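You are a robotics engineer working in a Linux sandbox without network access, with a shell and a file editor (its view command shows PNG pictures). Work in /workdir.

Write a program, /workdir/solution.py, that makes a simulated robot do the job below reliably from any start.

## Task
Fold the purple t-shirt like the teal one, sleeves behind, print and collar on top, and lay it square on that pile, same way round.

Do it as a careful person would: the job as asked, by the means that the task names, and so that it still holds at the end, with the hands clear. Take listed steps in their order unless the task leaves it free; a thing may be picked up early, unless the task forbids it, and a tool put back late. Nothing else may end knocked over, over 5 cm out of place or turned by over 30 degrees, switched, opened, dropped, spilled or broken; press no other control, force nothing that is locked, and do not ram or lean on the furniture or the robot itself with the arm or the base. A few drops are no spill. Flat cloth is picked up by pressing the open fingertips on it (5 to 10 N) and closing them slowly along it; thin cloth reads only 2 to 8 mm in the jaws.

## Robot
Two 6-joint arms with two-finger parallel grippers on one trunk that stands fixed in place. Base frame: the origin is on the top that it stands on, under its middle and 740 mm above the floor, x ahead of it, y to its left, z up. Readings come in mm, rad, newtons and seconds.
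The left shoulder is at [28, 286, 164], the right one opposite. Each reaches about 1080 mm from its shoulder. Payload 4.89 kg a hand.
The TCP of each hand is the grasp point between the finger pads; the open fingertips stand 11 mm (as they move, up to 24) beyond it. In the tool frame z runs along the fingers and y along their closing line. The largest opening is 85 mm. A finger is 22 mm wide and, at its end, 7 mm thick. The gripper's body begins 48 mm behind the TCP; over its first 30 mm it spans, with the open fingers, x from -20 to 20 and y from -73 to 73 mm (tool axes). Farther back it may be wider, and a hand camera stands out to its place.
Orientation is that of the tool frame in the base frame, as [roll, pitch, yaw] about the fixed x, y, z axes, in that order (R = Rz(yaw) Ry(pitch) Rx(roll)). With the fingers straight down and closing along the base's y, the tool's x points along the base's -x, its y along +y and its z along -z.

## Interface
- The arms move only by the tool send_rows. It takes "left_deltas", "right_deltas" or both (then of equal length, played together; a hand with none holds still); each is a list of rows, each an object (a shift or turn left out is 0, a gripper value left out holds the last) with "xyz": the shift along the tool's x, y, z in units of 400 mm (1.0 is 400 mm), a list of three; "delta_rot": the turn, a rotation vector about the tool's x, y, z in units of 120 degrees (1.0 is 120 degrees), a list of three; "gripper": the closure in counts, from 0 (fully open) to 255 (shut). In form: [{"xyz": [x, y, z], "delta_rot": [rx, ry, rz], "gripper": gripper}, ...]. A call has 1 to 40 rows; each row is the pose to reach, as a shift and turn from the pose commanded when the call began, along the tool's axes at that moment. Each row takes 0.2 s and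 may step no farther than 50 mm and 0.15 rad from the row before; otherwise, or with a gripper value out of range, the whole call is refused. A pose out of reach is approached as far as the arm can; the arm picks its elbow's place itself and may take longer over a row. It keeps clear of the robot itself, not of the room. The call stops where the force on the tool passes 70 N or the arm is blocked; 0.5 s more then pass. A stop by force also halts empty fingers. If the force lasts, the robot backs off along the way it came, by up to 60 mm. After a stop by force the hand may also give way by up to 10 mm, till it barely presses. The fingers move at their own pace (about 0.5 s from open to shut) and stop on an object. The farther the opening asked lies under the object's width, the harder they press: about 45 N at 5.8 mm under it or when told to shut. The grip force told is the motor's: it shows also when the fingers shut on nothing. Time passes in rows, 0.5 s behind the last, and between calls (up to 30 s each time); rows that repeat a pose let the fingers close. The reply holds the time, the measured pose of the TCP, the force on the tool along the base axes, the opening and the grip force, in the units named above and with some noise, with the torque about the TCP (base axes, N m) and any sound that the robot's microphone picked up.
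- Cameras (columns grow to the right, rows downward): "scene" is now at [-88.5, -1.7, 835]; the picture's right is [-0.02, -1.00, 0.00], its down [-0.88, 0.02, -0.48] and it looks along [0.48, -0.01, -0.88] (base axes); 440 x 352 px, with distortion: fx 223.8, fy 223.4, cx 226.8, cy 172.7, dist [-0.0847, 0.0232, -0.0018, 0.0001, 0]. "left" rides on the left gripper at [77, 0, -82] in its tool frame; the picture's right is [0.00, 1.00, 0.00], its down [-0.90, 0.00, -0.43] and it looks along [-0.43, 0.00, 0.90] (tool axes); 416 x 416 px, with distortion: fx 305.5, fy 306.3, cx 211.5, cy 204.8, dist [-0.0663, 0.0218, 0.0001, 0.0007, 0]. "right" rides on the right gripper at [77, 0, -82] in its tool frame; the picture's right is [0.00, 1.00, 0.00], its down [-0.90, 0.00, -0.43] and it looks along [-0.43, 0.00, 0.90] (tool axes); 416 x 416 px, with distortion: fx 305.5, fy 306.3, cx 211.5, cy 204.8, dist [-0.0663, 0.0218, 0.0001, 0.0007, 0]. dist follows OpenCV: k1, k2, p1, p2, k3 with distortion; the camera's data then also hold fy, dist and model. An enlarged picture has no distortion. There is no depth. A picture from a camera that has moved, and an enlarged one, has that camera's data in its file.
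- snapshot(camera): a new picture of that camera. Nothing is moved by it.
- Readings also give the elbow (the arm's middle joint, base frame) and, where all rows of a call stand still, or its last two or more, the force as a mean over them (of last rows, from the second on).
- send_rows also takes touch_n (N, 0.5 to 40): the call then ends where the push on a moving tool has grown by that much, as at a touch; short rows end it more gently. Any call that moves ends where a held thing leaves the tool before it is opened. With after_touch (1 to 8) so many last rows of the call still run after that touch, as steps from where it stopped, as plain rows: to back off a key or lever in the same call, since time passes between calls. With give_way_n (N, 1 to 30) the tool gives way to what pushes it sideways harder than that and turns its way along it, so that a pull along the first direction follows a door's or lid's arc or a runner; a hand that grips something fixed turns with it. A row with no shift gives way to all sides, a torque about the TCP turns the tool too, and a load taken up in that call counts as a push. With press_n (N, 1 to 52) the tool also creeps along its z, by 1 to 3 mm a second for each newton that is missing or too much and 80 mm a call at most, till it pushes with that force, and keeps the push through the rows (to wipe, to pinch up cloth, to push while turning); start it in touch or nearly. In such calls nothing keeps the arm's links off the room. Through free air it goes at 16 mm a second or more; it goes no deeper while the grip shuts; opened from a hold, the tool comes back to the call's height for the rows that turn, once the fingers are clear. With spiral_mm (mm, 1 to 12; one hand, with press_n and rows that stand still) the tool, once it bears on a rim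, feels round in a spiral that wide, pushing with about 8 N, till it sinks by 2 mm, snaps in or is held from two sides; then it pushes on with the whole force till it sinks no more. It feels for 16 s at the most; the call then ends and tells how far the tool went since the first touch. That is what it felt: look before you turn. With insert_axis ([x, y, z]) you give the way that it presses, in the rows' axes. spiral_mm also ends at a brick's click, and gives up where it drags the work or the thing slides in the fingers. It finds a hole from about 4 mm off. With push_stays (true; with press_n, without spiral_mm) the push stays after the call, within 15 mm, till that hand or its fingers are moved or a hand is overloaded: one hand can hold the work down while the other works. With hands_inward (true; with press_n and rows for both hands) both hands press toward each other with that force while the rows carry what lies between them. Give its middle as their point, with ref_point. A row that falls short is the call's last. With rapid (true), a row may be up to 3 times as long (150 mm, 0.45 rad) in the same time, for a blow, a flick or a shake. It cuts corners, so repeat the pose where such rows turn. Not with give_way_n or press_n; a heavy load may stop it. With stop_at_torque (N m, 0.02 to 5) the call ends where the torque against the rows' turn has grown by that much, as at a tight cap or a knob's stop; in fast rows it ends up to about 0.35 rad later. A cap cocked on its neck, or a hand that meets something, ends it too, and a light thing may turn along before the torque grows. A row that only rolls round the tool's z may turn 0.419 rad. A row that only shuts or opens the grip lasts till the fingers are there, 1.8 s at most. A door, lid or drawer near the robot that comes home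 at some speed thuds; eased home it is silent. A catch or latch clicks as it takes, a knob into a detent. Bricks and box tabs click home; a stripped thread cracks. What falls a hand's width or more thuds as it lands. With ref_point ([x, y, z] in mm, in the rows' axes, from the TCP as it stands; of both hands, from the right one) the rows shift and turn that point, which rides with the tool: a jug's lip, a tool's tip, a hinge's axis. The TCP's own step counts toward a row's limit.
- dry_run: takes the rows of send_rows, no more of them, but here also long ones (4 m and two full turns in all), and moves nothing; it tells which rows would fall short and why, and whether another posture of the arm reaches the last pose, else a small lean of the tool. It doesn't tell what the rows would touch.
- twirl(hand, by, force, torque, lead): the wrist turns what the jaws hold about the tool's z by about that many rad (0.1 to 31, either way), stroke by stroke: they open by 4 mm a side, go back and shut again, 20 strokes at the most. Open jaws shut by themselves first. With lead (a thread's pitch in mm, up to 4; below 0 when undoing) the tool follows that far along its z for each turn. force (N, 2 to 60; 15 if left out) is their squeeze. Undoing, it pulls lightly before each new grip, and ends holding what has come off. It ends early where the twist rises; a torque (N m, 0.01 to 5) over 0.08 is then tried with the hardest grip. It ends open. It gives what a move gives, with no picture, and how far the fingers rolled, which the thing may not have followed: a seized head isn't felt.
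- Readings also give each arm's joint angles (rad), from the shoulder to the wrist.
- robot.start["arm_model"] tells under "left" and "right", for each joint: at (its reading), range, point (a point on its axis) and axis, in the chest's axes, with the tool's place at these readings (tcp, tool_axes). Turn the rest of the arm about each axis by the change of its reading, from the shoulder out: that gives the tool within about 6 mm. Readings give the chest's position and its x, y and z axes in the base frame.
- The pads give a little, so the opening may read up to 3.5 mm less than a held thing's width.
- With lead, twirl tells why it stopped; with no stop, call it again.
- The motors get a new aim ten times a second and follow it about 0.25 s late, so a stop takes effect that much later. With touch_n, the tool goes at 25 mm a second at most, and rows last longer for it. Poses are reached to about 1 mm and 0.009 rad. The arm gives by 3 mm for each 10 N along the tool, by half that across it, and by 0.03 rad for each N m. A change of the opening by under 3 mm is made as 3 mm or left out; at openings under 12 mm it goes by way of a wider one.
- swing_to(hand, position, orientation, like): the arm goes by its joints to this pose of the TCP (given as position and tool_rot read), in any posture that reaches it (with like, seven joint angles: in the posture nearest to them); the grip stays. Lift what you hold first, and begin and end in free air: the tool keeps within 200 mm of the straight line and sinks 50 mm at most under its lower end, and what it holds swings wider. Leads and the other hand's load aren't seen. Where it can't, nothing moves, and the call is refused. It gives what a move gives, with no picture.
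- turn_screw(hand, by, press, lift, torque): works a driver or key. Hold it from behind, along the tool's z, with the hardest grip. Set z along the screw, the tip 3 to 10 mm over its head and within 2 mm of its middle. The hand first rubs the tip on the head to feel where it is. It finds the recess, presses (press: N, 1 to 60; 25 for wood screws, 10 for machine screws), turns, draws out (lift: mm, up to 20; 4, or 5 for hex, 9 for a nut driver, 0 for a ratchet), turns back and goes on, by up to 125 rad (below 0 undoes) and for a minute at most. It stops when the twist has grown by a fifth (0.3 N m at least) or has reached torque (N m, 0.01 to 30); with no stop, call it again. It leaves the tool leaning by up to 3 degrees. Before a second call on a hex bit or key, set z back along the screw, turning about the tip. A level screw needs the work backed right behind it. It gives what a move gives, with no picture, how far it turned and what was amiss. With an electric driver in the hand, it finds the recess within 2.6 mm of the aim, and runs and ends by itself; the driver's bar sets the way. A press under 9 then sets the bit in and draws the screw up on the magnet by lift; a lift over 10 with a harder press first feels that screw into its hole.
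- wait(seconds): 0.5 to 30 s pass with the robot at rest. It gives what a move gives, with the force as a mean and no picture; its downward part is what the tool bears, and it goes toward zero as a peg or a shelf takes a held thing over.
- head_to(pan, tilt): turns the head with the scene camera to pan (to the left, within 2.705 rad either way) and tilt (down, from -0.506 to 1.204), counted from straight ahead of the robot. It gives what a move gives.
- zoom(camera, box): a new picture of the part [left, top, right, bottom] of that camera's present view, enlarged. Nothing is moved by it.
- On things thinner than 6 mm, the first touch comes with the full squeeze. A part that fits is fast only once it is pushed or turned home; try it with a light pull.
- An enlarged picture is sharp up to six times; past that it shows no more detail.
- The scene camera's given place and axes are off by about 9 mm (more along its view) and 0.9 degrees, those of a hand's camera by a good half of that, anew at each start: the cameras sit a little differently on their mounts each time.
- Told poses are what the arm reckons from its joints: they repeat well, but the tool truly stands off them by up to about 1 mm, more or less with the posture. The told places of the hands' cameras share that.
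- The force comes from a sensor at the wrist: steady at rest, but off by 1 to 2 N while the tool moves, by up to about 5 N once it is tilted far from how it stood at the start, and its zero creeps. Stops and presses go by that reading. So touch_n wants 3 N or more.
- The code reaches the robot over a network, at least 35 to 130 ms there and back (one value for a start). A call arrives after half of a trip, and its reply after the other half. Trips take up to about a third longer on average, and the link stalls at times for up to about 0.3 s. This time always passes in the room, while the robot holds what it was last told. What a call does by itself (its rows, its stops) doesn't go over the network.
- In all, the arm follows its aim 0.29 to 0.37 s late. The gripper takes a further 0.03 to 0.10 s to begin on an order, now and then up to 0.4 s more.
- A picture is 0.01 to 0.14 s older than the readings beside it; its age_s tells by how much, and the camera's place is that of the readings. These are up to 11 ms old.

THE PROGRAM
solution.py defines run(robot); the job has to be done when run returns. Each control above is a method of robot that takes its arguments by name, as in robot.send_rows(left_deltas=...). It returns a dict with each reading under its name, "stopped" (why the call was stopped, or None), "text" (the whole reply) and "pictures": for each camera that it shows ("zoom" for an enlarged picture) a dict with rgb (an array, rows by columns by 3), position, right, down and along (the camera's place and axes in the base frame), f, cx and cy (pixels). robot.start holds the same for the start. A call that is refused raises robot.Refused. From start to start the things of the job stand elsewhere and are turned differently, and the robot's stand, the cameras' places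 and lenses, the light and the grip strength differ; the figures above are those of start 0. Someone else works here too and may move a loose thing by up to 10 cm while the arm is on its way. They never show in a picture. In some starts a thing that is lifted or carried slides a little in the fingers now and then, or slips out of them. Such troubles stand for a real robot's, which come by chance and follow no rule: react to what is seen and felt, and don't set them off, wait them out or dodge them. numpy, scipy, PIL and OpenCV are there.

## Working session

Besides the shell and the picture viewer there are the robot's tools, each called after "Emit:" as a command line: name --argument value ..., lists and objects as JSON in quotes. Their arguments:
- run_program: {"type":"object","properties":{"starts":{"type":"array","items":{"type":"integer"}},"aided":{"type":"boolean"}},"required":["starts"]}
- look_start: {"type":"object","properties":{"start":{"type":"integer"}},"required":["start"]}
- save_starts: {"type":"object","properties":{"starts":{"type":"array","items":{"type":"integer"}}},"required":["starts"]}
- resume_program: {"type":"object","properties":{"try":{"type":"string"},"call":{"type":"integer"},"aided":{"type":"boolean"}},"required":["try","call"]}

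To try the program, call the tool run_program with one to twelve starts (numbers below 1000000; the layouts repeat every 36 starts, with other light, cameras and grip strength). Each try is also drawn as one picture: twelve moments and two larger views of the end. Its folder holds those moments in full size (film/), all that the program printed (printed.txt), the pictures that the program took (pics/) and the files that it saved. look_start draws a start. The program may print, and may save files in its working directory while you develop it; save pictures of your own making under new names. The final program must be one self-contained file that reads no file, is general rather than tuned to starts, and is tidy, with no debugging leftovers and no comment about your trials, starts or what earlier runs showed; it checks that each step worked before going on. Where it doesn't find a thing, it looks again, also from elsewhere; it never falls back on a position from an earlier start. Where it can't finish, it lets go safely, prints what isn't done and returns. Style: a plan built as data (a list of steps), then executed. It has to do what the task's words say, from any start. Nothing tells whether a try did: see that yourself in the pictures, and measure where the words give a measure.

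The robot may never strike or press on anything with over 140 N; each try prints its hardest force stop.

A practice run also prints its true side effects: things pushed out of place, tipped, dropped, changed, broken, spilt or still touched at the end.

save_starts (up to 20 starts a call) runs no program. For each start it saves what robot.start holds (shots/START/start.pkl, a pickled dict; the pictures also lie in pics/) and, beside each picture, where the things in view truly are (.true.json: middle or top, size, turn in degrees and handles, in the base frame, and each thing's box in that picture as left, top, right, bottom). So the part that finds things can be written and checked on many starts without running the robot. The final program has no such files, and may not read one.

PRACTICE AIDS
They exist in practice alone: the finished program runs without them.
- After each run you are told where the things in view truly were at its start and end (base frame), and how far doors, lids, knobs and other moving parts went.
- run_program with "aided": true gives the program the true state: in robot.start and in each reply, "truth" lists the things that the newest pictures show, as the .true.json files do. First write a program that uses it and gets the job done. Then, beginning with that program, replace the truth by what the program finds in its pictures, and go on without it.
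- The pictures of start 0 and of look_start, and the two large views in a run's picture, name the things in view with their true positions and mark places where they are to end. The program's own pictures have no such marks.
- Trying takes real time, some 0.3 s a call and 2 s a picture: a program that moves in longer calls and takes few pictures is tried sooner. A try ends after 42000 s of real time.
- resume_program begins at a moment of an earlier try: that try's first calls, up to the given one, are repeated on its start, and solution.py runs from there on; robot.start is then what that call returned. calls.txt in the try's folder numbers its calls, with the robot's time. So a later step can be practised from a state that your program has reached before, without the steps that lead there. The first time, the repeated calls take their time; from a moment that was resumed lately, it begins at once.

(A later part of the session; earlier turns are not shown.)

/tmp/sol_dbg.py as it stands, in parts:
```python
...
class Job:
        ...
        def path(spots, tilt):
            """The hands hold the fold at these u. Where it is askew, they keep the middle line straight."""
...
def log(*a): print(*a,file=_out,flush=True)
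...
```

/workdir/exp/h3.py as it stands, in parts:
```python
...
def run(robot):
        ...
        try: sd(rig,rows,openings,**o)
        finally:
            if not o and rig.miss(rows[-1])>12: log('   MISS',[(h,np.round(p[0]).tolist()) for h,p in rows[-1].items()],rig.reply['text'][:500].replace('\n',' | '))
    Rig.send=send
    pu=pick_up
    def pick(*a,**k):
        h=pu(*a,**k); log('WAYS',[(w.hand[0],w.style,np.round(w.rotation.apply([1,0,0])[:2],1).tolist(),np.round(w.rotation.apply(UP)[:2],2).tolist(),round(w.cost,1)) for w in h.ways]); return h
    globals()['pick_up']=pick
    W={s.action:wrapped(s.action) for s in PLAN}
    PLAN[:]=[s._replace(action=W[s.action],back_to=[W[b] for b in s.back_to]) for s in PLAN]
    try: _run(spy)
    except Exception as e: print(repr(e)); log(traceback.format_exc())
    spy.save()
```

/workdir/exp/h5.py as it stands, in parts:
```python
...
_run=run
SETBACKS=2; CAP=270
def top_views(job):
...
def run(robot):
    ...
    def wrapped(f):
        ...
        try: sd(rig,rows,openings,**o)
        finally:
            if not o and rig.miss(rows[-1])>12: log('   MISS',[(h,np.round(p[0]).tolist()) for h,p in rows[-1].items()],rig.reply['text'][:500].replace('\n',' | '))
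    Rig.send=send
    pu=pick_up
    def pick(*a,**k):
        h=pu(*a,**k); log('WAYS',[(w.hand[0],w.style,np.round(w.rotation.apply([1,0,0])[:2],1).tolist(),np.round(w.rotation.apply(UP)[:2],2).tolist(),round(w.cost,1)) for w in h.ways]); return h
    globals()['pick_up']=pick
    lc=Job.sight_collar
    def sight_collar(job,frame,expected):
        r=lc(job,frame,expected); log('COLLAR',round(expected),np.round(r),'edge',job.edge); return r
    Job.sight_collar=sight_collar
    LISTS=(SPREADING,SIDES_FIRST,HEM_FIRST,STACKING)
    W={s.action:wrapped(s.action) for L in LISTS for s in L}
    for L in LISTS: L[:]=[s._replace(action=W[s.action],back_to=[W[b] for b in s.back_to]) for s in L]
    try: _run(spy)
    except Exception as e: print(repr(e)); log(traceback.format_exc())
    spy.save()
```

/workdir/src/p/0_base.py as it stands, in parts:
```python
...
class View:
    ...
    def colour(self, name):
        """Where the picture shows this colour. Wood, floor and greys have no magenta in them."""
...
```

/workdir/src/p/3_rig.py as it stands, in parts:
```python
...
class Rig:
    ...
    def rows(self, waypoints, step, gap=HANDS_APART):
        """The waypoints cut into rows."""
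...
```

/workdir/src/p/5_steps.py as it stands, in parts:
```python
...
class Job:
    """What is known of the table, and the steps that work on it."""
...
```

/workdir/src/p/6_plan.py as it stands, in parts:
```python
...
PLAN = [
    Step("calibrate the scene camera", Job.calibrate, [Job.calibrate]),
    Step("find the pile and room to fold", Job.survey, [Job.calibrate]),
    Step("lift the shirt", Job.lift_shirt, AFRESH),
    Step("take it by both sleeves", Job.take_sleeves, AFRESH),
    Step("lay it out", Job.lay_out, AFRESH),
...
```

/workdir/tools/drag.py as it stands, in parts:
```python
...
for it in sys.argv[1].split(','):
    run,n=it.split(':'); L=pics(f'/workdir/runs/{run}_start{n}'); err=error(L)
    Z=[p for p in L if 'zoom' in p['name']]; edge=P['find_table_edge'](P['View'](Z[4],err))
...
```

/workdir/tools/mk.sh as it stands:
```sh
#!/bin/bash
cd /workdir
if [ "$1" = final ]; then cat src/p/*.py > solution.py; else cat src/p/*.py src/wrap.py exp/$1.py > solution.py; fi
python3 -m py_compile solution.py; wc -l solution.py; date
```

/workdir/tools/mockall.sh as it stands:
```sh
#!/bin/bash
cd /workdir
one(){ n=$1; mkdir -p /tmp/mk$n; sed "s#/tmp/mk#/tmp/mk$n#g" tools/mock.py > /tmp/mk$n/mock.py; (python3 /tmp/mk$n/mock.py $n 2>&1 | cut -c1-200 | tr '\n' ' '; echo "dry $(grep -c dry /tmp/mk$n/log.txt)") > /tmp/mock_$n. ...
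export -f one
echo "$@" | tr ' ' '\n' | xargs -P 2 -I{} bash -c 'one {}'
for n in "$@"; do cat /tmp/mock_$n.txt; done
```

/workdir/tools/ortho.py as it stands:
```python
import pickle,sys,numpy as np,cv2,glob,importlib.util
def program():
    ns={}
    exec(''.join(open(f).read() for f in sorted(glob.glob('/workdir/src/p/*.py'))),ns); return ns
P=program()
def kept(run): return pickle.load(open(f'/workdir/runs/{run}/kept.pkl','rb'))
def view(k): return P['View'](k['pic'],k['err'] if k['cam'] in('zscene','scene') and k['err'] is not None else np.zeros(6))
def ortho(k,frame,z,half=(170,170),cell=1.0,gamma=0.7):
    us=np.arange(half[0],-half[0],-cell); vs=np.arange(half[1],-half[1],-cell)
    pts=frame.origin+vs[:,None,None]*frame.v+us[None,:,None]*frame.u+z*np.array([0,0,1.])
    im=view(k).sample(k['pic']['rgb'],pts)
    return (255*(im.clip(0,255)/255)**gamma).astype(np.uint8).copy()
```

View /workdir/view/b.png

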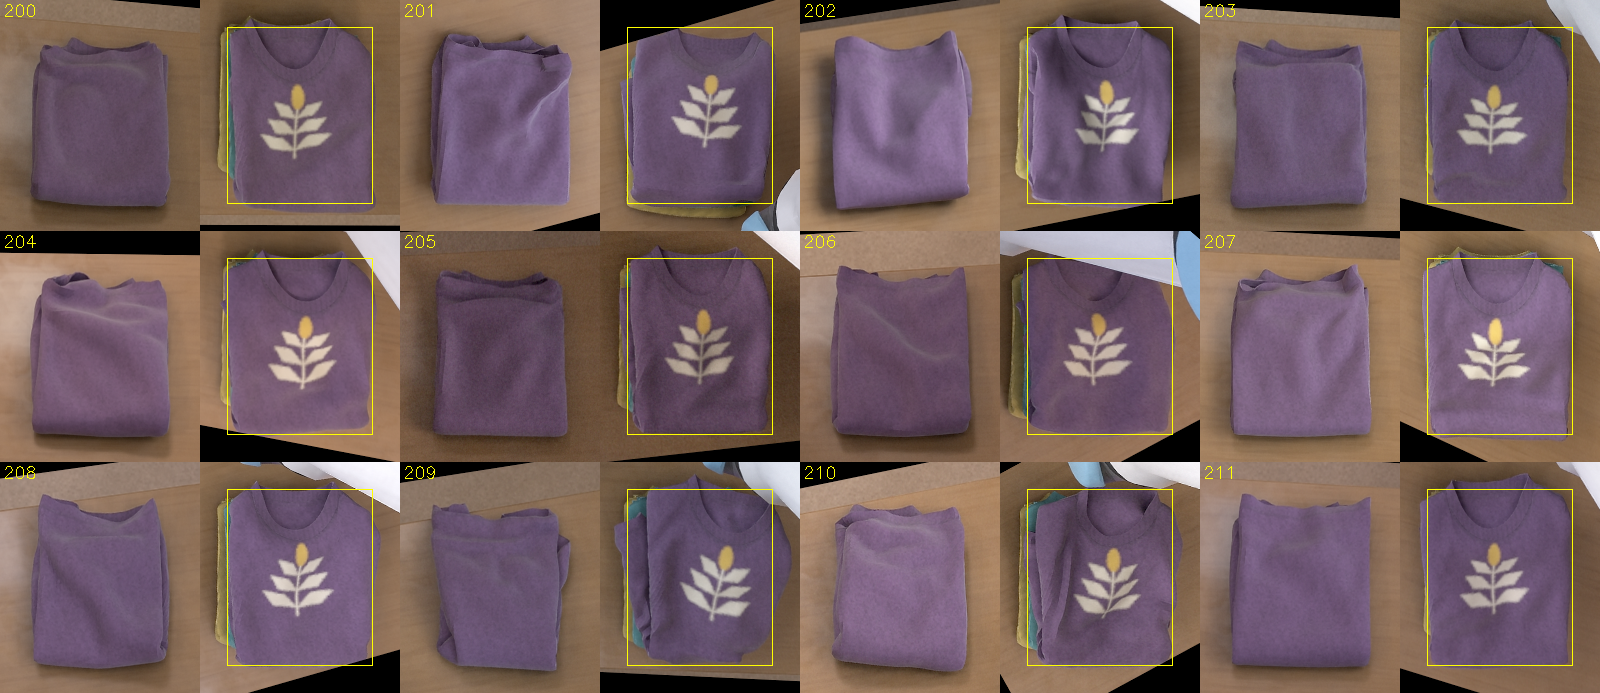

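```bash
cd /workdir; sed -n 1,12p exp/h3.py; python3 - <<'E'
s=open('/workdir/exp/h5.py').read()
i=s.index("    lc=Job.sight_collar"); j=s.index("    try: _run(spy)")
s=s[:i]+"""    W={s.action:wrapped(s.action) for s in PLAN}
    PLAN[:]=[s._replace(action=W[s.action],back_to=[W[b] for b in s.back_to]) for s in PLAN]
"""+s[j:]
s=s.replace("SETBACKS=2; CAP=270","SETBACKS=3; CAP=300")
open('/workdir/exp/h6.py','w').write(s)
E
tools/mk.sh h6; tools/mockall.sh 2 12 15 29
```

```text
MOCK=False; FORCE=True
_run=run
SETBACKS=8; CAP=720
def top_views(job):
    rig=job.rig; p=job.pile.frame; hand='left' if p.origin[1]>0 else 'right'; q=aim(0,QUARTER+0.3)
    for P in (at(p.origin,400)+vec(70,0),at(p.origin,400)+vec(150,-60*SIDE[hand])):
        if not rig.hindrances({hand:(P,q),OTHER[hand]:(vec(560,300*SIDE[OTHER[hand]],380),None)}):
            rig.move({hand:(P,q),OTHER[hand]:(vec(560,300*SIDE[OTHER[hand]],380),None)},opening=85,rest=1); rig.hand_view(hand); break
    rig.park()
def run(robot):
    spy=Spy(robot)
1603 solution.py
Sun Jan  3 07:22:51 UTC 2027
The purple t-shirt lies folded on the pile. 2 t 134 dry 1
The purple t-shirt lies folded on the pile. 12 t 136 dry 0
The purple t-shirt lies folded on the pile. 15 t 136 dry 0
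The purple t-shirt lies folded on the pile. 29 t 135 dry 0
```

Emit:
run_program --starts '[218,223,228,229,231,245,246,264,267,281,303,317]'

```text
start 218: the program ran to its end; ended at 198 s after 122 calls; force stops 0; side effects: none; picture: runs/040_start218/film.png
truly, at the start (base frame, mm): purple t-shirt middle [257.0, -36.0, 24.0], its own corners (two of the hem, then the upper outer ends) [[288.0, -38.0, 1.0], [270.0, -20.0, 1.0], [203.0, -45.0, 1.0], [295.0, 37.0, 7.0]], the middle of its top edge [240.0, -95.0, 10.0], 23% lying open
truly, at the end (base frame, mm): purple t-shirt middle [139.0, 218.0, 57.0], its own corners (two of the hem, then the upper outer ends) [[89.0, 158.0, 53.0], [60.0, 259.0, 45.0], [94.0, 191.0, 67.0], [76.0, 206.0, 51.0]], the middle of its top edge [14.0, 187.0, 43.0], 29% lying open
Could not fold in the right side: the fingers shut on nothing.
The purple t-shirt lies folded on the pile.

start 223: the program ran to its end; ended at 247 s after 168 calls; force stops 0; side effects: none; picture: runs/040_start223/film.png
truly, at the start (base frame, mm): purple t-shirt middle [233.0, -93.0, 24.0], its own corners (two of the hem, then the upper outer ends) [[260.0, -79.0, 1.0], [236.0, -72.0, 1.0], [190.0, -126.0, 1.0], [231.0, -10.0, 7.0]], the middle of its top edge [246.0, -152.0, 10.0], 23% lying open; folded teal t-shirt middle [202.0, 119.0, 31.0], turned 83.0 degrees; folded yellow t-shirt middle [204.0, 122.0, 10.0], turned 80.0 degrees
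truly, at the end (base frame, mm): purple t-shirt middle [213.0, 112.0, 59.0], its own corners (two of the hem, then the upper outer ends) [[113.0, 59.0, 48.0], [163.0, 171.0, 43.0], [147.0, 121.0, 59.0], [158.0, 124.0, 59.0]], the middle of its top edge [91.0, 133.0, 43.0], 28% lying open
Could not see it lie spread: a sleeve is hidden under the shirt.
Could not see it lie spread: a sleeve is hidden under the shirt.
The purple t-shirt lies folded on the pile.

start 228: the program ran to its end; ended at 204 s after 115 calls; force stops 0; side effects: none; picture: runs/040_start228/film.png
truly, at the start (base frame, mm): purple t-shirt middle [270.0, -157.0, 24.0], its own corners (two of the hem, then the upper outer ends) [[299.0, -148.0, 1.0], [276.0, -137.0, 1.0], [222.0, -182.0, 1.0], [282.0, -75.0, 7.0]], the middle of its top edge [272.0, -217.0, 10.0], 23% lying open
truly, at the end (base frame, mm): purple t-shirt middle [220.0, 212.0, 57.0], its own corners (two of the hem, then the upper outer ends) [[126.0, 189.0, 43.0], [159.0, 285.0, 49.0], [192.0, 214.0, 59.0], [185.0, 238.0, 54.0]], the middle of its top edge [106.0, 258.0, 43.0], 29% lying open
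The purple t-shirt lies folded on the pile.

start 229: the program ran to its end; ended at 192 s after 108 calls; force stops 0; side effects: none; picture: runs/040_start229/film.png
truly, at the start (base frame, mm): purple t-shirt middle [236.0, -50.0, 24.0], its own corners (two of the hem, then the upper outer ends) [[262.0, -34.0, 1.0], [237.0, -29.0, 1.0], [197.0, -88.0, 1.0], [225.0, 32.0, 7.0]], the middle of its top edge [256.0, -107.0, 10.0], 23% lying open; folded teal t-shirt middle [198.0, 222.0, 31.0], turned 95.0 degrees; folded yellow t-shirt middle [198.0, 215.0, 10.0], turned 93.0 degrees
truly, at the end (base frame, mm): purple t-shirt middle [213.0, 222.0, 58.0], its own corners (two of the hem, then the upper outer ends) [[150.0, 176.0, 43.0], [124.0, 248.0, 48.0], [156.0, 215.0, 58.0], [143.0, 248.0, 61.0]], the middle of its top edge [86.0, 209.0, 43.0], 28% lying open
The purple t-shirt lies folded on the pile.

start 231: the program ran to its end; ended at 192 s after 116 calls; force stops 0; side effects: none; picture: runs/040_start231/film.png
truly, at the start (base frame, mm): purple t-shirt middle [229.0, -34.0, 24.0], its own corners (two of the hem, then the upper outer ends) [[259.0, -28.0, 1.0], [237.0, -15.0, 1.0], [179.0, -56.0, 1.0], [248.0, 46.0, 7.0]], the middle of its top edge [227.0, -95.0, 10.0], 23% lying open; folded teal t-shirt middle [210.0, 234.0, 31.0], turned 87.0 degrees; folded yellow t-shirt middle [212.0, 234.0, 10.0], turned 84.0 degrees
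truly, at the end (base frame, mm): purple t-shirt middle [225.0, 235.0, 58.0], its own corners (two of the hem, then the upper outer ends) [[158.0, 200.0, 43.0], [179.0, 292.0, 54.0], [162.0, 211.0, 69.0], [185.0, 240.0, 63.0]], the middle of its top edge [98.0, 224.0, 43.0], 28% lying open
The purple t-shirt lies folded on the pile.

start 245: the program ran to its end; ended at 217 s after 210 calls; force stops 0; side effects: none; picture: runs/040_start245/film.png
truly, at the start (base frame, mm): purple t-shirt middle [156.0, -90.0, 24.0], its own corners (two of the hem, then the upper outer ends) [[185.0, -80.0, 1.0], [162.0, -70.0, 1.0], [110.0, -118.0, 1.0], [164.0, -8.0, 7.0]], the middle of its top edge [162.0, -151.0, 10.0], 23% lying open; folded teal t-shirt middle [241.0, 245.0, 31.0], turned 91.0 degrees; folded yellow t-shirt middle [243.0, 242.0, 10.0], turned 89.0 degrees
truly, at the end (base frame, mm): purple t-shirt middle [261.0, 244.0, 59.0], its own corners (two of the hem, then the upper outer ends) [[173.0, 194.0, 50.0], [184.0, 277.0, 50.0], [223.0, 209.0, 75.0], [299.0, 263.0, 50.0]], the middle of its top edge [135.0, 239.0, 43.0], 25% lying open
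The purple t-shirt lies folded on the pile.

start 246: the program ran to its end; ended at 196 s after 165 calls; force stops 0; side effects: none; picture: runs/040_start246/film.png
truly, at the start (base frame, mm): purple t-shirt middle [246.0, -111.0, 24.0], its own corners (two of the hem, then the upper outer ends) [[275.0, -104.0, 1.0], [253.0, -92.0, 1.0], [197.0, -136.0, 1.0], [260.0, -30.0, 7.0]], the middle of its top edge [246.0, -172.0, 10.0], 24% lying open
truly, at the end (base frame, mm): purple t-shirt middle [217.0, 206.0, 56.0], its own corners (two of the hem, then the upper outer ends) [[114.0, 196.0, 45.0], [152.0, 290.0, 51.0], [206.0, 268.0, 54.0], [211.0, 260.0, 51.0]], the middle of its top edge [112.0, 266.0, 43.0], 29% lying open
The purple t-shirt lies folded on the pile.

start 264: the program ran to its end; ended at 184 s after 114 calls; force stops 0; side effects: none; picture: runs/040_start264/film.png
truly, at the start (base frame, mm): purple t-shirt middle [270.0, -157.0, 24.0], its own corners (two of the hem, then the upper outer ends) [[299.0, -148.0, 1.0], [276.0, -137.0, 1.0], [222.0, -182.0, 1.0], [282.0, -75.0, 7.0]], the middle of its top edge [272.0, -217.0, 10.0], 23% lying open; folded teal t-shirt middle [207.0, 218.0, 31.0], turned 71.0 degrees; folded yellow t-shirt middle [209.0, 212.0, 10.0], turned 69.0 degrees
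truly, at the end (base frame, mm): purple t-shirt middle [217.0, 214.0, 57.0], its own corners (two of the hem, then the upper outer ends) [[127.0, 190.0, 45.0], [156.0, 320.0, 56.0], [209.0, 223.0, 52.0], [177.0, 243.0, 54.0]], the middle of its top edge [102.0, 263.0, 43.0], 29% lying open
The purple t-shirt lies folded on the pile.

start 267: the program ran to its end; ended at 224 s after 285 calls; force stops 0; side effects: none; picture: runs/040_start267/film.png
truly, at the start (base frame, mm): purple t-shirt middle [229.0, -34.0, 24.0], its own corners (two of the hem, then the upper outer ends) [[259.0, -28.0, 1.0], [237.0, -15.0, 1.0], [179.0, -56.0, 1.0], [248.0, 46.0, 7.0]], the middle of its top edge [227.0, -95.0, 10.0], 23% lying open
truly, at the end (base frame, mm): purple t-shirt middle [226.0, 230.0, 57.0], its own corners (two of the hem, then the upper outer ends) [[150.0, 185.0, 43.0], [165.0, 296.0, 43.0], [163.0, 229.0, 53.0], [184.0, 245.0, 47.0]], the middle of its top edge [94.0, 240.0, 43.0], 28% lying open
Could not fold up the hem: the hands cannot get at the cloth.
Could not fold up the hem: the hands cannot get at the cloth.
The purple t-shirt lies folded on the pile.

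start 281: the program ran to its end; ended at 206 s after 133 calls; force stops 0; side effects: none; picture: runs/040_start281/film.png
truly, at the start (base frame, mm): purple t-shirt middle [156.0, -90.0, 24.0], its own corners (two of the hem, then the upper outer ends) [[185.0, -80.0, 1.0], [162.0, -70.0, 1.0], [110.0, -118.0, 1.0], [164.0, -8.0, 7.0]], the middle of its top edge [162.0, -151.0, 10.0], 23% lying open; folded teal t-shirt middle [241.0, 245.0, 31.0], turned 91.0 degrees; folded yellow t-shirt middle [243.0, 242.0, 10.0], turned 89.0 degrees
truly, at the end (base frame, mm): purple t-shirt middle [176.0, -40.0, 19.0], its own corners (two of the hem, then the upper outer ends) [[206.0, -304.0, 2.0], [207.0, -158.0, 1.0], [122.0, 108.0, 10.0], [199.0, 0.0, 1.0]], the middle of its top edge [162.0, 129.0, 36.0], 29% lying open
Could not fold in the right side: a sleeve is hidden under the shirt.
Could not fold in the right side: a sleeve is hidden under the shirt.
Could not fold in the right side: a sleeve is hidden under the shirt.
Could not see the hem lie flat: the hem does not lie flat.
Not done: see the hem lie flat; lay it on its face; see it lie face down; see it lie spread; fold in the left side; see the left side folded; fold in the right side; see both sides folded; fold up the hem; see the packet's size; lay it on the pile; see it lie square, print up.

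start 303: the program ran to its end; ended at 191 s after 116 calls; force stops 0; side effects: none; picture: runs/040_start303/film.png
truly, at the start (base frame, mm): purple t-shirt middle [229.0, -34.0, 24.0], its own corners (two of the hem, then the upper outer ends) [[259.0, -28.0, 1.0], [237.0, -15.0, 1.0], [179.0, -56.0, 1.0], [248.0, 46.0, 7.0]], the middle of its top edge [227.0, -95.0, 10.0], 23% lying open; folded teal t-shirt middle [210.0, 234.0, 31.0], turned 87.0 degrees; folded yellow t-shirt middle [212.0, 234.0, 10.0], turned 84.0 degrees
truly, at the end (base frame, mm): purple t-shirt middle [226.0, 230.0, 57.0], its own corners (two of the hem, then the upper outer ends) [[150.0, 190.0, 48.0], [129.0, 256.0, 51.0], [178.0, 260.0, 60.0], [182.0, 228.0, 49.0]], the middle of its top edge [103.0, 231.0, 43.0], 26% lying open
The purple t-shirt lies folded on the pile.

start 317: the program ran to its end; ended at 215 s after 138 calls; force stops 0; side effects: none; picture: runs/040_start317/film.png
truly, at the start (base frame, mm): purple t-shirt middle [156.0, -90.0, 24.0], its own corners (two of the hem, then the upper outer ends) [[185.0, -80.0, 1.0], [162.0, -70.0, 1.0], [110.0, -118.0, 1.0], [164.0, -8.0, 7.0]], the middle of its top edge [162.0, -151.0, 10.0], 23% lying open; folded teal t-shirt middle [241.0, 245.0, 31.0], turned 91.0 degrees; folded yellow t-shirt middle [243.0, 242.0, 10.0], turned 89.0 degrees
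truly, at the end (base frame, mm): purple t-shirt middle [177.0, -40.0, 17.0], its own corners (two of the hem, then the upper outer ends) [[167.0, -270.0, 26.0], [224.0, -91.0, 2.0], [164.0, 127.0, 1.0], [281.0, -99.0, 6.0]], the middle of its top edge [204.0, 100.0, 8.0], 33% lying open
Could not fold in the right side: a sleeve is hidden under the shirt.
Could not fold in the right side: a sleeve is hidden under the shirt.
Could not fold in the right side: a sleeve is hidden under the shirt.
Could not see the hem lie flat: the hem does not lie flat.
Not done: see the hem lie flat; lay it on its face; see it lie face down; see it lie spread; fold in the left side; see the left side folded; fold in the right side; see both sides folded; fold up the hem; see the packet's size; lay it on the pile; see it lie square, print up.
```

```bash
cd /workdir; cat tools/tops.py; python3 tools/tops.py 040
```

```text
import sys,re; sys.path.insert(0,'/workdir/tools')
from ortho import *
R=[]
for run in sys.argv[1].split(','):
  for d in sorted(glob.glob(f'/workdir/runs/{run}_start*')):
    name=d.split('/')[-1]
    try: K=kept(name)
    except Exception: continue
    T=[k for k in K if k['tag']=='top' and k['cam'] in('left','right')]
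    if not T: continue
    k=T[0]; lines=open(d+'/log.txt').read().split('\n'); s=[l for l in lines if l.startswith('site')][0].split()
    F=P['find_pile'](view([k for k in K if k['tag']=='survey'][-1])).frame
    c=1.5; im=ortho(k,F,55,half=(132,145),cell=c); h,ww=im.shape[:2]
    cv2.rectangle(im,(int(ww/2-94.5/c),int(h/2-114.5/c)),(int(ww/2+94.5/c),int(h/2+114.5/c)),(255,255,0),1)
    col=[l for l in lines if l.startswith('COLLAR')]
    m=''.join(re.findall(r'\[\s*(-?\d+)',col[0])[:1]) if col else ''
    cv2.putText(im,f"{name[1:3]}_{name[9:]} e{float(s[1]):.0f} a{np.degrees(float(s[-1])):.0f} m{m}",(2,11),0,0.4,(255,255,0),1)
    R.append((round(float(s[1])/50),float(s[-1]),im))
R.sort(key=lambda r:r[:2]); A=[r[2] for r in R]; m=9
A+=[A[0]*0]*(-len(A)%m)
cv2.imwrite('/workdir/view/b.png',np.vstack([np.hstack(A[i:i+m]) for i in range(0,len(A),m)])[...,::-1])
```

View /workdir/view/b.png

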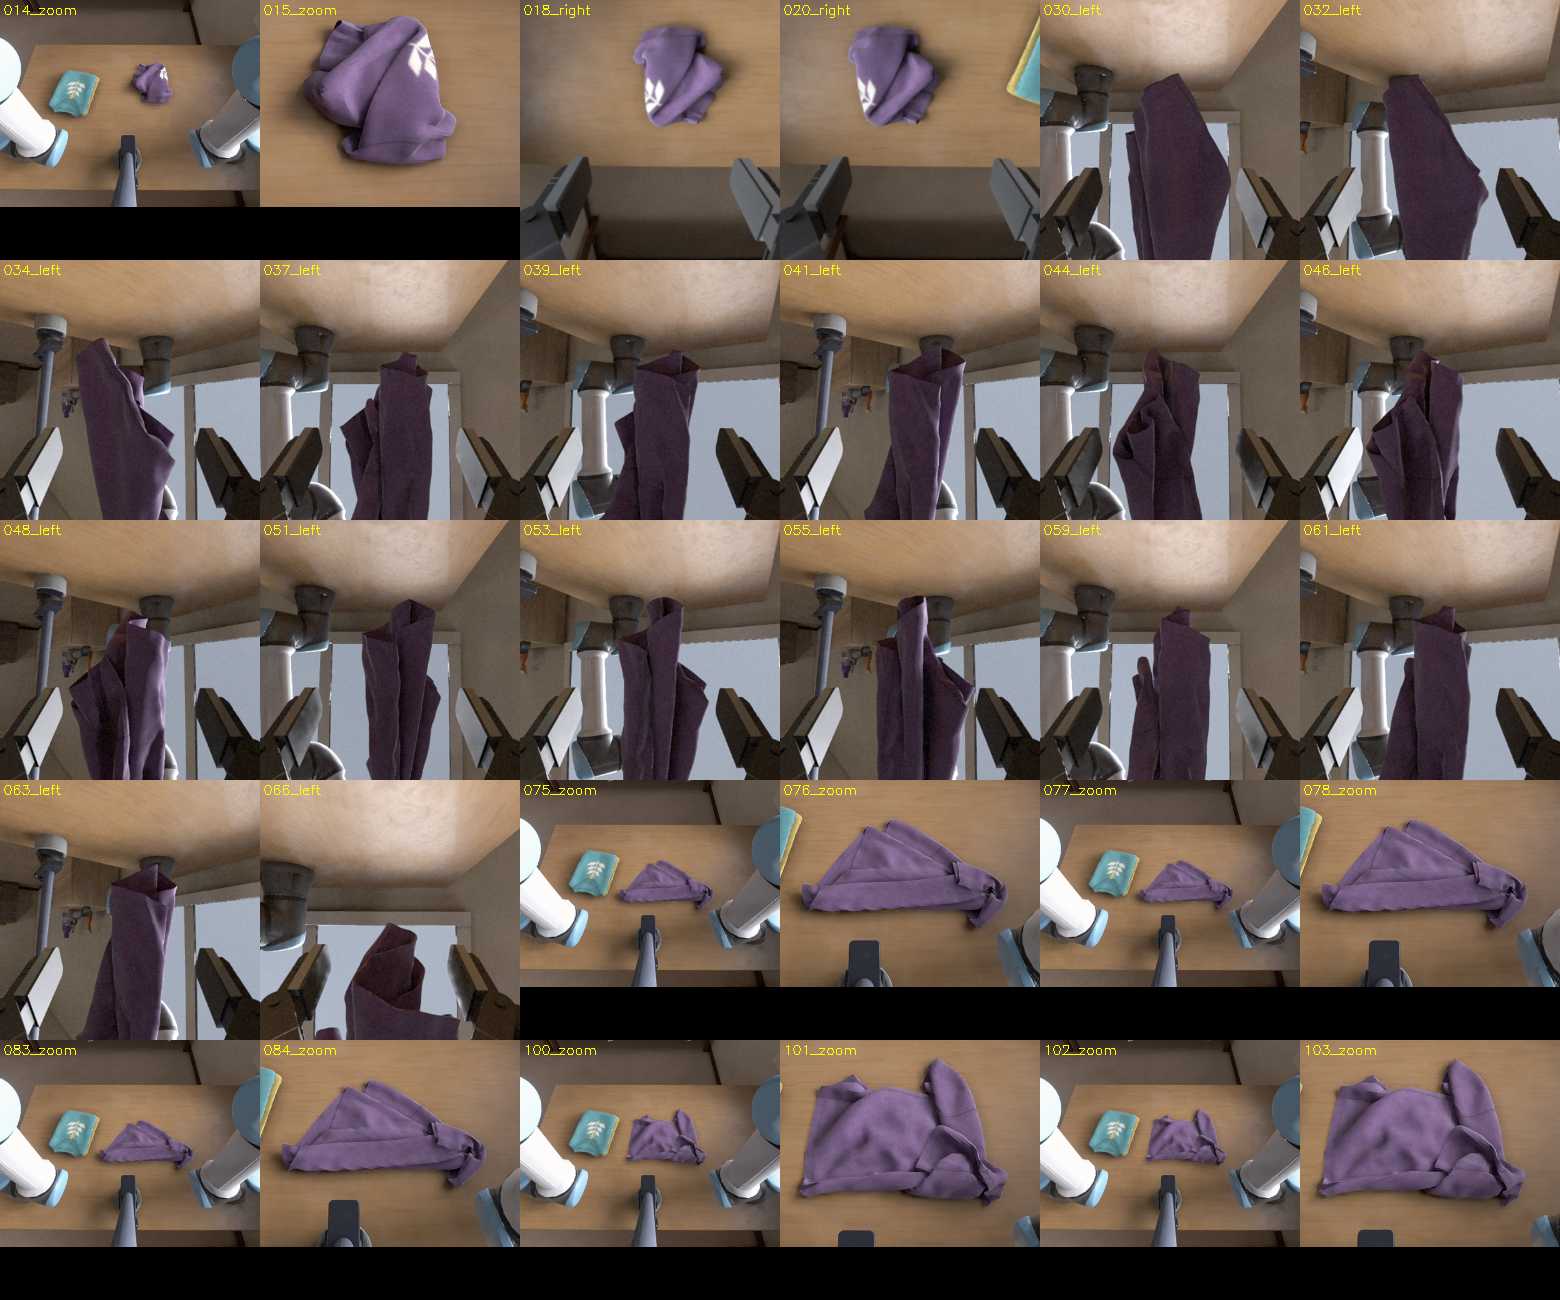

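```bash
cd /workdir; cat > tools/lies2.py <<'E'
import sys; sys.path.insert(0,'/workdir/tools')
from ortho import *
# lies2.py RUN:start,... tags n : close looks in dev runs
tags=sys.argv[2].split(','); N=int(sys.argv[3]); rows=[]
for it in sys.argv[1].split(','):
    run,n=it.split(':'); K=kept(f'{run}_start{n}')
    s=[l for l in open(f'/workdir/runs/{run}_start{n}/log.txt') if l.startswith('site')][0].split(); edge=float(s[1])
    Z=[k for k in K if k['cam']=='zscene']; A=[]
    for a,b in zip(Z,Z[1:]):
        if a['tag'] in tags and a['tag']==b['tag'] and a['pic']['f']<470 and b['t']-a['t']<0.5 and view(b).colour('purple').mean()>0.08 and b['pic']['f']>a['pic']['f']:
            F=P['Frame'](P['vec'](edge-170,-50),0.0); im=ortho(a,F,5,(290,240),1.5); im2=ortho(b,F,5,(290,240),1.5); m=cv2.erode((im2.sum(-1)>0).astype(np.uint8),np.ones((3,3)))>0; im[m]=im2[m]
            cv2.putText(im,f"{n} {a['tag']} {a['t']:.0f}",(3,14),0,0.5,(255,255,0),1); A.append(im)
    A=A[:N]; A+=[A[0]*0]*(N-len(A)); rows.append(np.hstack(A))
cv2.imwrite('/workdir/view/b.png',np.vstack(rows)[...,::-1])
E
python3 tools/lies2.py 040:281,040:317,040:245,040:223,040:218 check_spread,check_left,check_strip 4; for s in 281 317 223 267 218; do echo == $s; grep -E '^(site|!!|WAYS|COLLAR)' runs/040_start$s/log.txt | sed -E 's/np.float64//g' | cut -c1-170; done
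```

```text
== 281
site 400.0 [242. 244.   0.] -3.11 [ 72. -96.   0.] 0.0
WAYS [('r', None, [-1.0, 0.1], [0.0, 0.0], (-0.2))]
WAYS [('l', 0.0, [-0.0, 1.0], [0.0, 0.0], (-0.7)), ('r', 0.0, [0.0, -1.0], [0.0, 0.0], (-0.4))]
site 400.0 [242. 244.   0.] -3.11 [ 72. -96.   0.] 0.0
WAYS [('l', (0.25, 15), [1.0, -0.0], [0.0, 0.0], (0.6)), ('r', (0.5, 15), [-1.0, 0.0], [0.0, 0.0], (-0.4))]
!! fold_right Trouble('a sleeve is hidden under the shirt')
!! fold_right Trouble('a sleeve is hidden under the shirt')
!! fold_right Trouble('a sleeve is hidden under the shirt')
WAYS [('r', None, [0.1, -1.0], [0.02, -0.13], (-0.3))]
!! check_hem Trouble('the hem does not lie flat')
== 317
site 398.0 [241. 243.   0.] -3.11 [ 72. -96.   0.] 0.0
WAYS [('r', None, [-1.0, 0.1], [0.0, 0.0], (-0.2))]
WAYS [('l', 0.0, [-0.1, 1.0], [0.0, 0.0], (-0.7)), ('r', 0.0, [0.1, -1.0], [0.0, 0.0], (-0.4))]
site 398.0 [241. 243.   0.] -3.11 [ 72. -96.   0.] 0.0
WAYS [('l', (0.25, 15), [1.0, -0.0], [0.0, 0.0], (0.6)), ('r', (0.5, 15), [-1.0, 0.0], [0.0, 0.0], (-0.4))]
!! fold_right Trouble('a sleeve is hidden under the shirt')
!! fold_right Trouble('a sleeve is hidden under the shirt')
!! fold_right Trouble('a sleeve is hidden under the shirt')
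WAYS [('r', None, [1.0, -0.0], [-0.26, 0.01], (2.9))]
!! check_hem Trouble('the hem does not lie flat')
== 223
site 448.0 [200. 119.   0.] 3.05 [ 120. -144.    0.] 0.0
WAYS [('r', None, [-1.0, 0.0], [0.0, 0.0], (-0.4))]
WAYS [('l', 0.4, [-0.1, 1.0], [0.0, 0.0], (-0.5)), ('r', 0.0, [0.1, -1.0], [0.0, 0.0], (-0.4))]
site 448.0 [200. 119.   0.] 3.05 [ 120. -144.    0.] 0.0
!! check_spread Trouble('a sleeve is hidden under the shirt')
WAYS [('l', 0.4, [-0.0, 1.0], [0.0, 0.0], (-0.6)), ('r', 0.0, [0.0, -0.9], [0.01, -0.38], (0.8))]
site 448.0 [199. 115.   0.] 3.04 [ 120. -144.    0.] 0.0
!! check_spread Trouble('a sleeve is hidden under the shirt')
WAYS [('l', 0.4, [0.0, 1.0], [0.0, 0.0], (-0.6)), ('r', 0.0, [-0.0, -1.0], [-0.01, -0.26], (0.6))]
site 448.0 [199. 114.   0.] 3.03 [ 120. -144.    0.] 0.0
WAYS [('l', (0.5, 15), [-1.0, 0.1], [0.0, 0.0], (-0.2)), ('r', (0.25, 15), [-1.0, 0.1], [0.0, 0.0], (0.0))]
WAYS [('l', (0.5, 15), [-1.0, 0.1], [0.0, 0.0], (-0.4)), ('r', (0.5, 45), [0.9, -0.1], [-0.38, 0.03], (4.0))]
WAYS [('l', (0.5, 10), [0.0, 1.0], [0.0, 0.0], (-0.8)), ('r', (0.5, 10), [-0.0, -1.0], [0.0, 0.0], (-0.4))]
COLLAR 309 [-25. 309.] edge 448.0
WAYS [('l', (66, 0.0, 0.6, 0.6), [-0.1, 1.0], [0.0, 0.0], (-0.8)), ('r', (66, 0.0, 0.6, 0.6), [0.1, -1.0], [0.0, 0.0], (-0.5))]
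== 267
site 400.0 [210. 232.   0.] 3.11 [ 72. -88.   0.] 0.0
WAYS [('r', None, [-1.0, 0.2], [0.0, 0.0], (-0.2))]
WAYS [('l', 0.0, [-0.0, 1.0], [0.0, 0.0], (-0.7)), ('r', 0.0, [0.0, -1.0], [0.0, 0.0], (-0.4))]
site 400.0 [210. 232.   0.] 3.11 [ 72. -88.   0.] 0.0
WAYS [('l', (0.5, 15), [-1.0, -0.0], [-0.13, -0.0], (0.5)), ('r', (0.5, 15), [-1.0, -0.0], [0.0, 0.0], (-0.4))]
WAYS [('l', (0.5, 15), [-1.0, 0.0], [0.0, 0.0], (-0.3)), ('r', (0.5, 15), [0.9, -0.0], [-0.38, 0.0], (2.0))]
!! fold_hem OutOfReach('the hands cannot get at the cloth')
!! fold_hem OutOfReach('the hands cannot get at the cloth')
WAYS [('l', (0.5, 40), [-0.0, 1.0], [0.0, 0.0], (0.1)), ('r', (0.5, 18), [0.0, -1.0], [0.0, 0.0], (-0.8))]
COLLAR 317 [-11. 322.] edge 400.0
WAYS [('l', (66, 0.9, 0.6, 0.6), [-0.0, 1.0], [0.0, 0.0], (1.7)), ('r', (66, 0.45, 0.9, 0.6), [0.0, -1.0], [0.0, 0.0], (0.1))]
== 218
site 446.0 [122. 214.   0.] -2.81 [104. -80.   0.] 0.0
WAYS [('r', None, [-0.9, 0.5], [0.0, 0.0], (-0.1))]
WAYS [('l', 0.0, [-0.1, 1.0], [0.0, 0.0], (-0.6)), ('r', 0.0, [0.1, -1.0], [0.0, 0.0], (-0.4))]
site 446.0 [122. 214.   0.] -2.82 [104. -80.   0.] 0.0
WAYS [('l', (0.5, 15), [-1.0, 0.0], [0.0, 0.0], (-0.1)), ('r', (0.5, 15), [-1.0, 0.0], [0.0, 0.0], (-0.4))]
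!! fold_right Trouble('the fingers shut on nothing')
WAYS [('l', (0.5, 15), [-1.0, -0.0], [0.0, 0.0], (-0.4)), ('r', (0.5, 15), [-0.9, -0.0], [-0.38, -0.0], (1.3))]
WAYS [('l', (0.5, 10), [-0.0, 1.0], [0.0, 0.0], (-0.8)), ('r', (0.5, 10), [0.0, -1.0], [0.0, 0.0], (-0.8))]
COLLAR 330 [  0. 338.] edge 446.0
WAYS [('l', (66, 0.9, 0.6, 0.6), [-0.0, 1.0], [-0.0, 0.13], (1.2)), ('r', (66, 0.45, 1.2, 0.6), [0.0, -1.0], [-0.0, 0.13], (0.9))]
```

View /workdir/view/b.png

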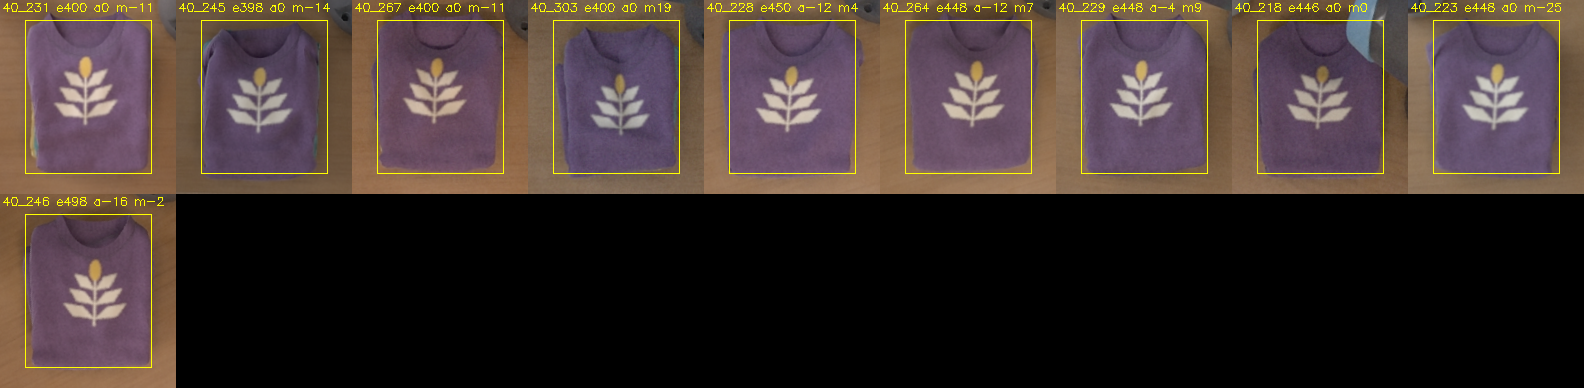

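```bash
cd /workdir; grep -v '^   dry' runs/040_start218/log.txt | grep -A12 -B1 'fold_right send_rows' | sed -E 's/np.float64//g' | cut -c1-170 | head -40; echo; grep -h -B1 "shut on nothing" runs/0{29,31,35,36,37}_start*/log.txt | cut -c1-150 | head -30; grep -l "shut on nothing" runs/03*/printed.txt runs/04*/printed.txt
```

```text
check_left send_rows 13  t 97.8 real 1626  l[561, 170, 379] w24.5 r[560, -169, 380] w24.0
fold_right send_rows 12  t 101.8 real 1631  l[408, -242, 70] w32.4 r[118, -213, 72] w31.9
fold_right send_rows 3  t 104.1 real 1652  l[408, -242, 28] w32.4 r[119, -213, 30] w31.9
fold_right send_rows 6 P t 111.6 real 1840  l[408, -241, 28] w3.6 r[119, -213, 29] w0.0
!! fold_right Trouble('the fingers shut on nothing')
fold_right send_rows 4  t 114.4 real 1896  l[408, -241, 114] w40.3 r[118, -213, 117] w40.1
check_left send_rows 12  t 118.4 real 1900  l[562, 168, 380] w40.3 r[560, -167, 376] w40.1
fold_right send_rows 12  t 123.2 real 1906  l[413, -232, 70] w31.7 r[124, -217, 72] w31.9
fold_right send_rows 3  t 125.5 real 1925  l[413, -231, 29] w31.7 r[125, -217, 30] w31.9
fold_right send_rows 6 P t 128.2 real 1998  l[413, -231, 28] w4.3 r[124, -216, 29] w3.1
WAYS [('l', (0.5, 15), [-1.0, -0.0], [0.0, 0.0], (-0.4)), ('r', (0.5, 15), [-0.9, -0.0], [-0.38, -0.0], (1.3))]
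fold_right send_rows 8  t 130.7 real 2066  l[403, -64, 45] w4.1 r[122, -110, 34] w3.1
fold_right send_rows 4  t 132.4 real 2098  l[401, -38, 129] w24.0 r[122, -83, 119] w24.0
check_strip send_rows 12  t 135.6 real 2104  l[560, 170, 380] w24.0 r[560, -172, 377] w24.0
fold_hem send_rows 14  t 139.5 real 2109  l[105, -16, 73] w40.1 r[107, -146, 72] w40.1
fold_hem send_rows 3  t 141.9 real 2126  l[106, -16, 31] w40.1 r[107, -146, 30] w40.1
fold_hem send_rows 6 P t 145.4 real 2204  l[106, -16, 28] w2.9 r[106, -146, 26] w2.4
WAYS [('l', (0.5, 10), [-0.0, 1.0], [0.0, 0.0], (-0.8)), ('r', (0.5, 10), [0.0, -1.0], [0.0, 0.0], (-0.8))]
fold_hem send_rows 15  t 149.1 real 2291  l[330, -11, 106] w2.9 r[332, -144, 106] w2.4
COLLAR 330 [  0. 338.] edge 446.0
fold_hem send_rows 5  t 151.1 real 2342  l[408, -9, 47] w2.4 r[412, -140, 47] w2.4
fold_hem send_rows 4  t 152.8 real 2380  l[435, -8, 131] w23.5 r[438, -140, 131] w24.5
check_packet send_rows 8  t 155.1 real 2385  l[561, 170, 380] w23.5 r[559, -170, 382] w24.5
stack send_rows 11  t 160.8 real 2394  l[220, -19, 80] w46.3 r[226, -152, 79] w46.3
stack send_rows 3  t 163.2 real 2425  l[221, -20, 38] w46.3 r[227, -151, 38] w46.3

fold_wide send_rows 6 P t 105.6 real 1537  l[149, 72, 26] w3.2 r[94, -185, 27] w0.0
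!! fold_wide Trouble('the fingers shut on nothing')
runs/036_start5/printed.txt
runs/039_start201/printed.txt
runs/040_start218/printed.txt
```

```bash
cd /workdir; python3 - <<'E'
import glob,re
# grip widths after the side-fold pinches, with the slant used
for d in sorted(glob.glob('/workdir/runs/040_start*')+glob.glob('/workdir/runs/031_start*')+glob.glob('/workdir/runs/029_start*')):
    L=[l for l in open(d+'/log.txt') if not l.startswith('   ')]
    for a,b,c in zip(L,L[1:],L[2:]):
        if re.match(r'fold_right send_rows \d+ P',b):
            m=re.findall(r'([lr])\[(-?\d+), (-?\d+), (-?\d+)\] w([\d.]+)',b); m0=re.findall(r'([lr])\[(-?\d+), (-?\d+), (-?\d+)\] w([\d.]+)',a)
            s=re.findall(r'\], \[(-?[\d.]+), (-?[\d.]+)\]',c)
            print(d.split('/')[-1],[(x[0],x[1],x[2],y[3],x[3],x[4]) for x,y in zip(m,m0)],s)
E
```

```text
029_start108 [('l', '378', '-313', '28', '26', '2.8'), ('r', '94', '-192', '28', '27', '2.4')] [('0.0', '0.0'), ('0.0', '0.0')]
029_start108 [('l', '391', '-305', '26', '26', '2.8'), ('r', '115', '-208', '30', '28', '2.8')] [('0.0', '0.0'), ('-0.26', '0.01')]
029_start110 [('l', '404', '-250', '28', '27', '3.9'), ('r', '126', '-209', '30', '27', '3.1')] [('0.0', '0.0'), ('-0.26', '0.01')]
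029_start112 [('l', '455', '-223', '28', '26', '7.3'), ('r', '174', '-184', '26', '26', '2.8')] [('0.0', '0.0'), ('0.0', '0.0')]
029_start112 [('l', '460', '-268', '27', '26', '2.5'), ('r', '169', '-188', '28', '26', '3.6')] [('0.0', '0.0'), ('0.0', '0.0')]
029_start114 [('l', '326', '-355', '31', '28', '2.8'), ('r', '53', '-194', '30', '27', '2.8')] [('-0.37', '0.1'), ('0.12', '-0.04')]
029_start115 [('l', '426', '-293', '28', '28', '3.5'), ('r', '180', '-286', '31', '28', '5.5')] [('-0.13', '-0.01'), ('-0.5', '-0.04')]
029_start117 [('l', '396', '-254', '27', '28', '4.0'), ('r', '104', '-181', '29', '27', '2.6')] [('0.0', '0.0'), ('-0.13', '0.02')]
029_start117 [('l', '371', '-289', '28', '26', '2.3'), ('r', '94', '-184', '28', '26', '5.3')] [('0.0', '0.0'), ('0.0', '0.0')]
029_start120 [('l', '349', '-321', '29', '26', '2.3'), ('r', '72', '-198', '30', '27', '2.7')] [('0.0', '0.0'), ('0.25', '-0.05')]
029_start121 [('l', '372', '-302', '27', '26', '3.2'), ('r', '94', '-210', '30', '28', '3.6')] [('0.0', '0.0'), ('-0.38', '0.05')]
029_start123 [('l', '367', '-264', '28', '28', '6.5'), ('r', '95', '-231', '31', '28', '2.3')] [('0.0', '0.0'), ('-0.38', '0.01')]
029_start123 [('l', '367', '-247', '28', '28', '6.8'), ('r', '115', '-231', '30', '28', '2.9')] [('0.0', '0.0'), ('-0.38', '-0.01')]
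029_start129 [('l', '535', '-65', '27', '26', '2.4'), ('r', '237', '-14', '28', '28', '3.2')] [('0.0', '0.0'), ('0.0', '0.0')]
029_start137 [('l', '374', '-279', '29', '27', '3.2'), ('r', '109', '-245', '31', '28', '2.4')] [('-0.13', '-0.01'), ('-0.49', '-0.06')]
031_start101 [('l', '369', '-272', '29', '28', '6.8'), ('r', '124', '-232', '30', '28', '3.6')] [('0.0', '0.0'), ('-0.38', '0.03')]
031_start84 [('l', '358', '-288', '28', '28', '6.8'), ('r', '66', '-183', '28', '27', '2.7')] [('0.0', '0.0'), ('0.0', '0.0')]
031_start85 [('l', '398', '-272', '29', '26', '3.6'), ('r', '110', '-213', '30', '28', '2.3')] [('0.0', '0.0'), ('-0.38', '0.01')]
031_start86 [('l', '444', '-270', '28', '26', '2.4'), ('r', '155', '-197', '28', '27', '3.1')] [('0.0', '0.0'), ('-0.13', '-0.0')]
031_start88 [('l', '397', '-223', '26', '25', '2.9'), ('r', '101', '-172', '28', '27', '3.2')] [('0.0', '0.0'), ('0.0', '0.0')]
031_start89 [('l', '416', '-245', '31', '30', '2.4'), ('r', '128', '-215', '28', '28', '2.8')] [('0.0', '0.0'), ('-0.26', '-0.02')]
031_start91 [('l', '365', '-248', '28', '28', '4.7'), ('r', '68', '-184', '30', '27', '2.9')] [('0.0', '0.0'), ('0.0', '0.0')]
031_start92 [('l', '458', '-274', '28', '26', '2.3'), ('r', '158', '-206', '31', '27', '2.3')] [('0.0', '0.0'), ('-0.13', '-0.01')]
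040_start218 [('l', '408', '-241', '28', '28', '3.6'), ('r', '119', '-213', '30', '29', '0.0')] []
040_start218 [('l', '413', '-231', '29', '28', '4.3'), ('r', '124', '-216', '30', '29', '3.1')] [('0.0', '0.0'), ('-0.38', '-0.0')]
040_start223 [('l', '419', '-308', '27', '27', '3.2'), ('r', '168', '-270', '29', '28', '2.5')] [('0.0', '0.0'), ('-0.38', '0.03')]
040_start228 [('l', '363', '-276', '28', '28', '6.0'), ('r', '68', '-186', '30', '27', '3.2')] [('0.0', '0.0'), ('0.13', '-0.02')]
040_start229 [('l', '389', '-260', '28', '27', '7.2'), ('r', '103', '-203', '31', '28', '2.8')] [('0.0', '0.0'), ('-0.26', '0.02')]
040_start231 [('l', '377', '-236', '28', '28', '3.5'), ('r', '109', '-227', '30', '28', '2.4')] [('0.0', '0.0'), ('-0.38', '-0.01')]
040_start245 [('l', '369', '-283', '28', '26', '3.1'), ('r', '101', '-236', '32', '28', '2.1')] [('0.0', '0.0'), ('-0.38', '-0.03')]
040_start246 [('l', '330', '-349', '32', '28', '1.9'), ('r', '51', '-191', '30', '27', '1.9')] [('-0.37', '0.09'), ('0.0', '0.0')]
040_start264 [('l', '354', '-283', '28', '28', '6.4'), ('r', '61', '-187', '28', '26', '2.9')] [('0.0', '0.0'), ('0.13', '-0.03')]
040_start267 [('l', '373', '-238', '30', '28', '3.5'), ('r', '94', '-220', '30', '26', '3.1')] [('0.0', '0.0'), ('-0.38', '0.0')]
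040_start303 [('l', '370', '-260', '28', '28', '8.2'), ('r', '94', '-221', '30', '29', '2.3')] [('0.0', '0.0'), ('-0.38', '0.03')]
```

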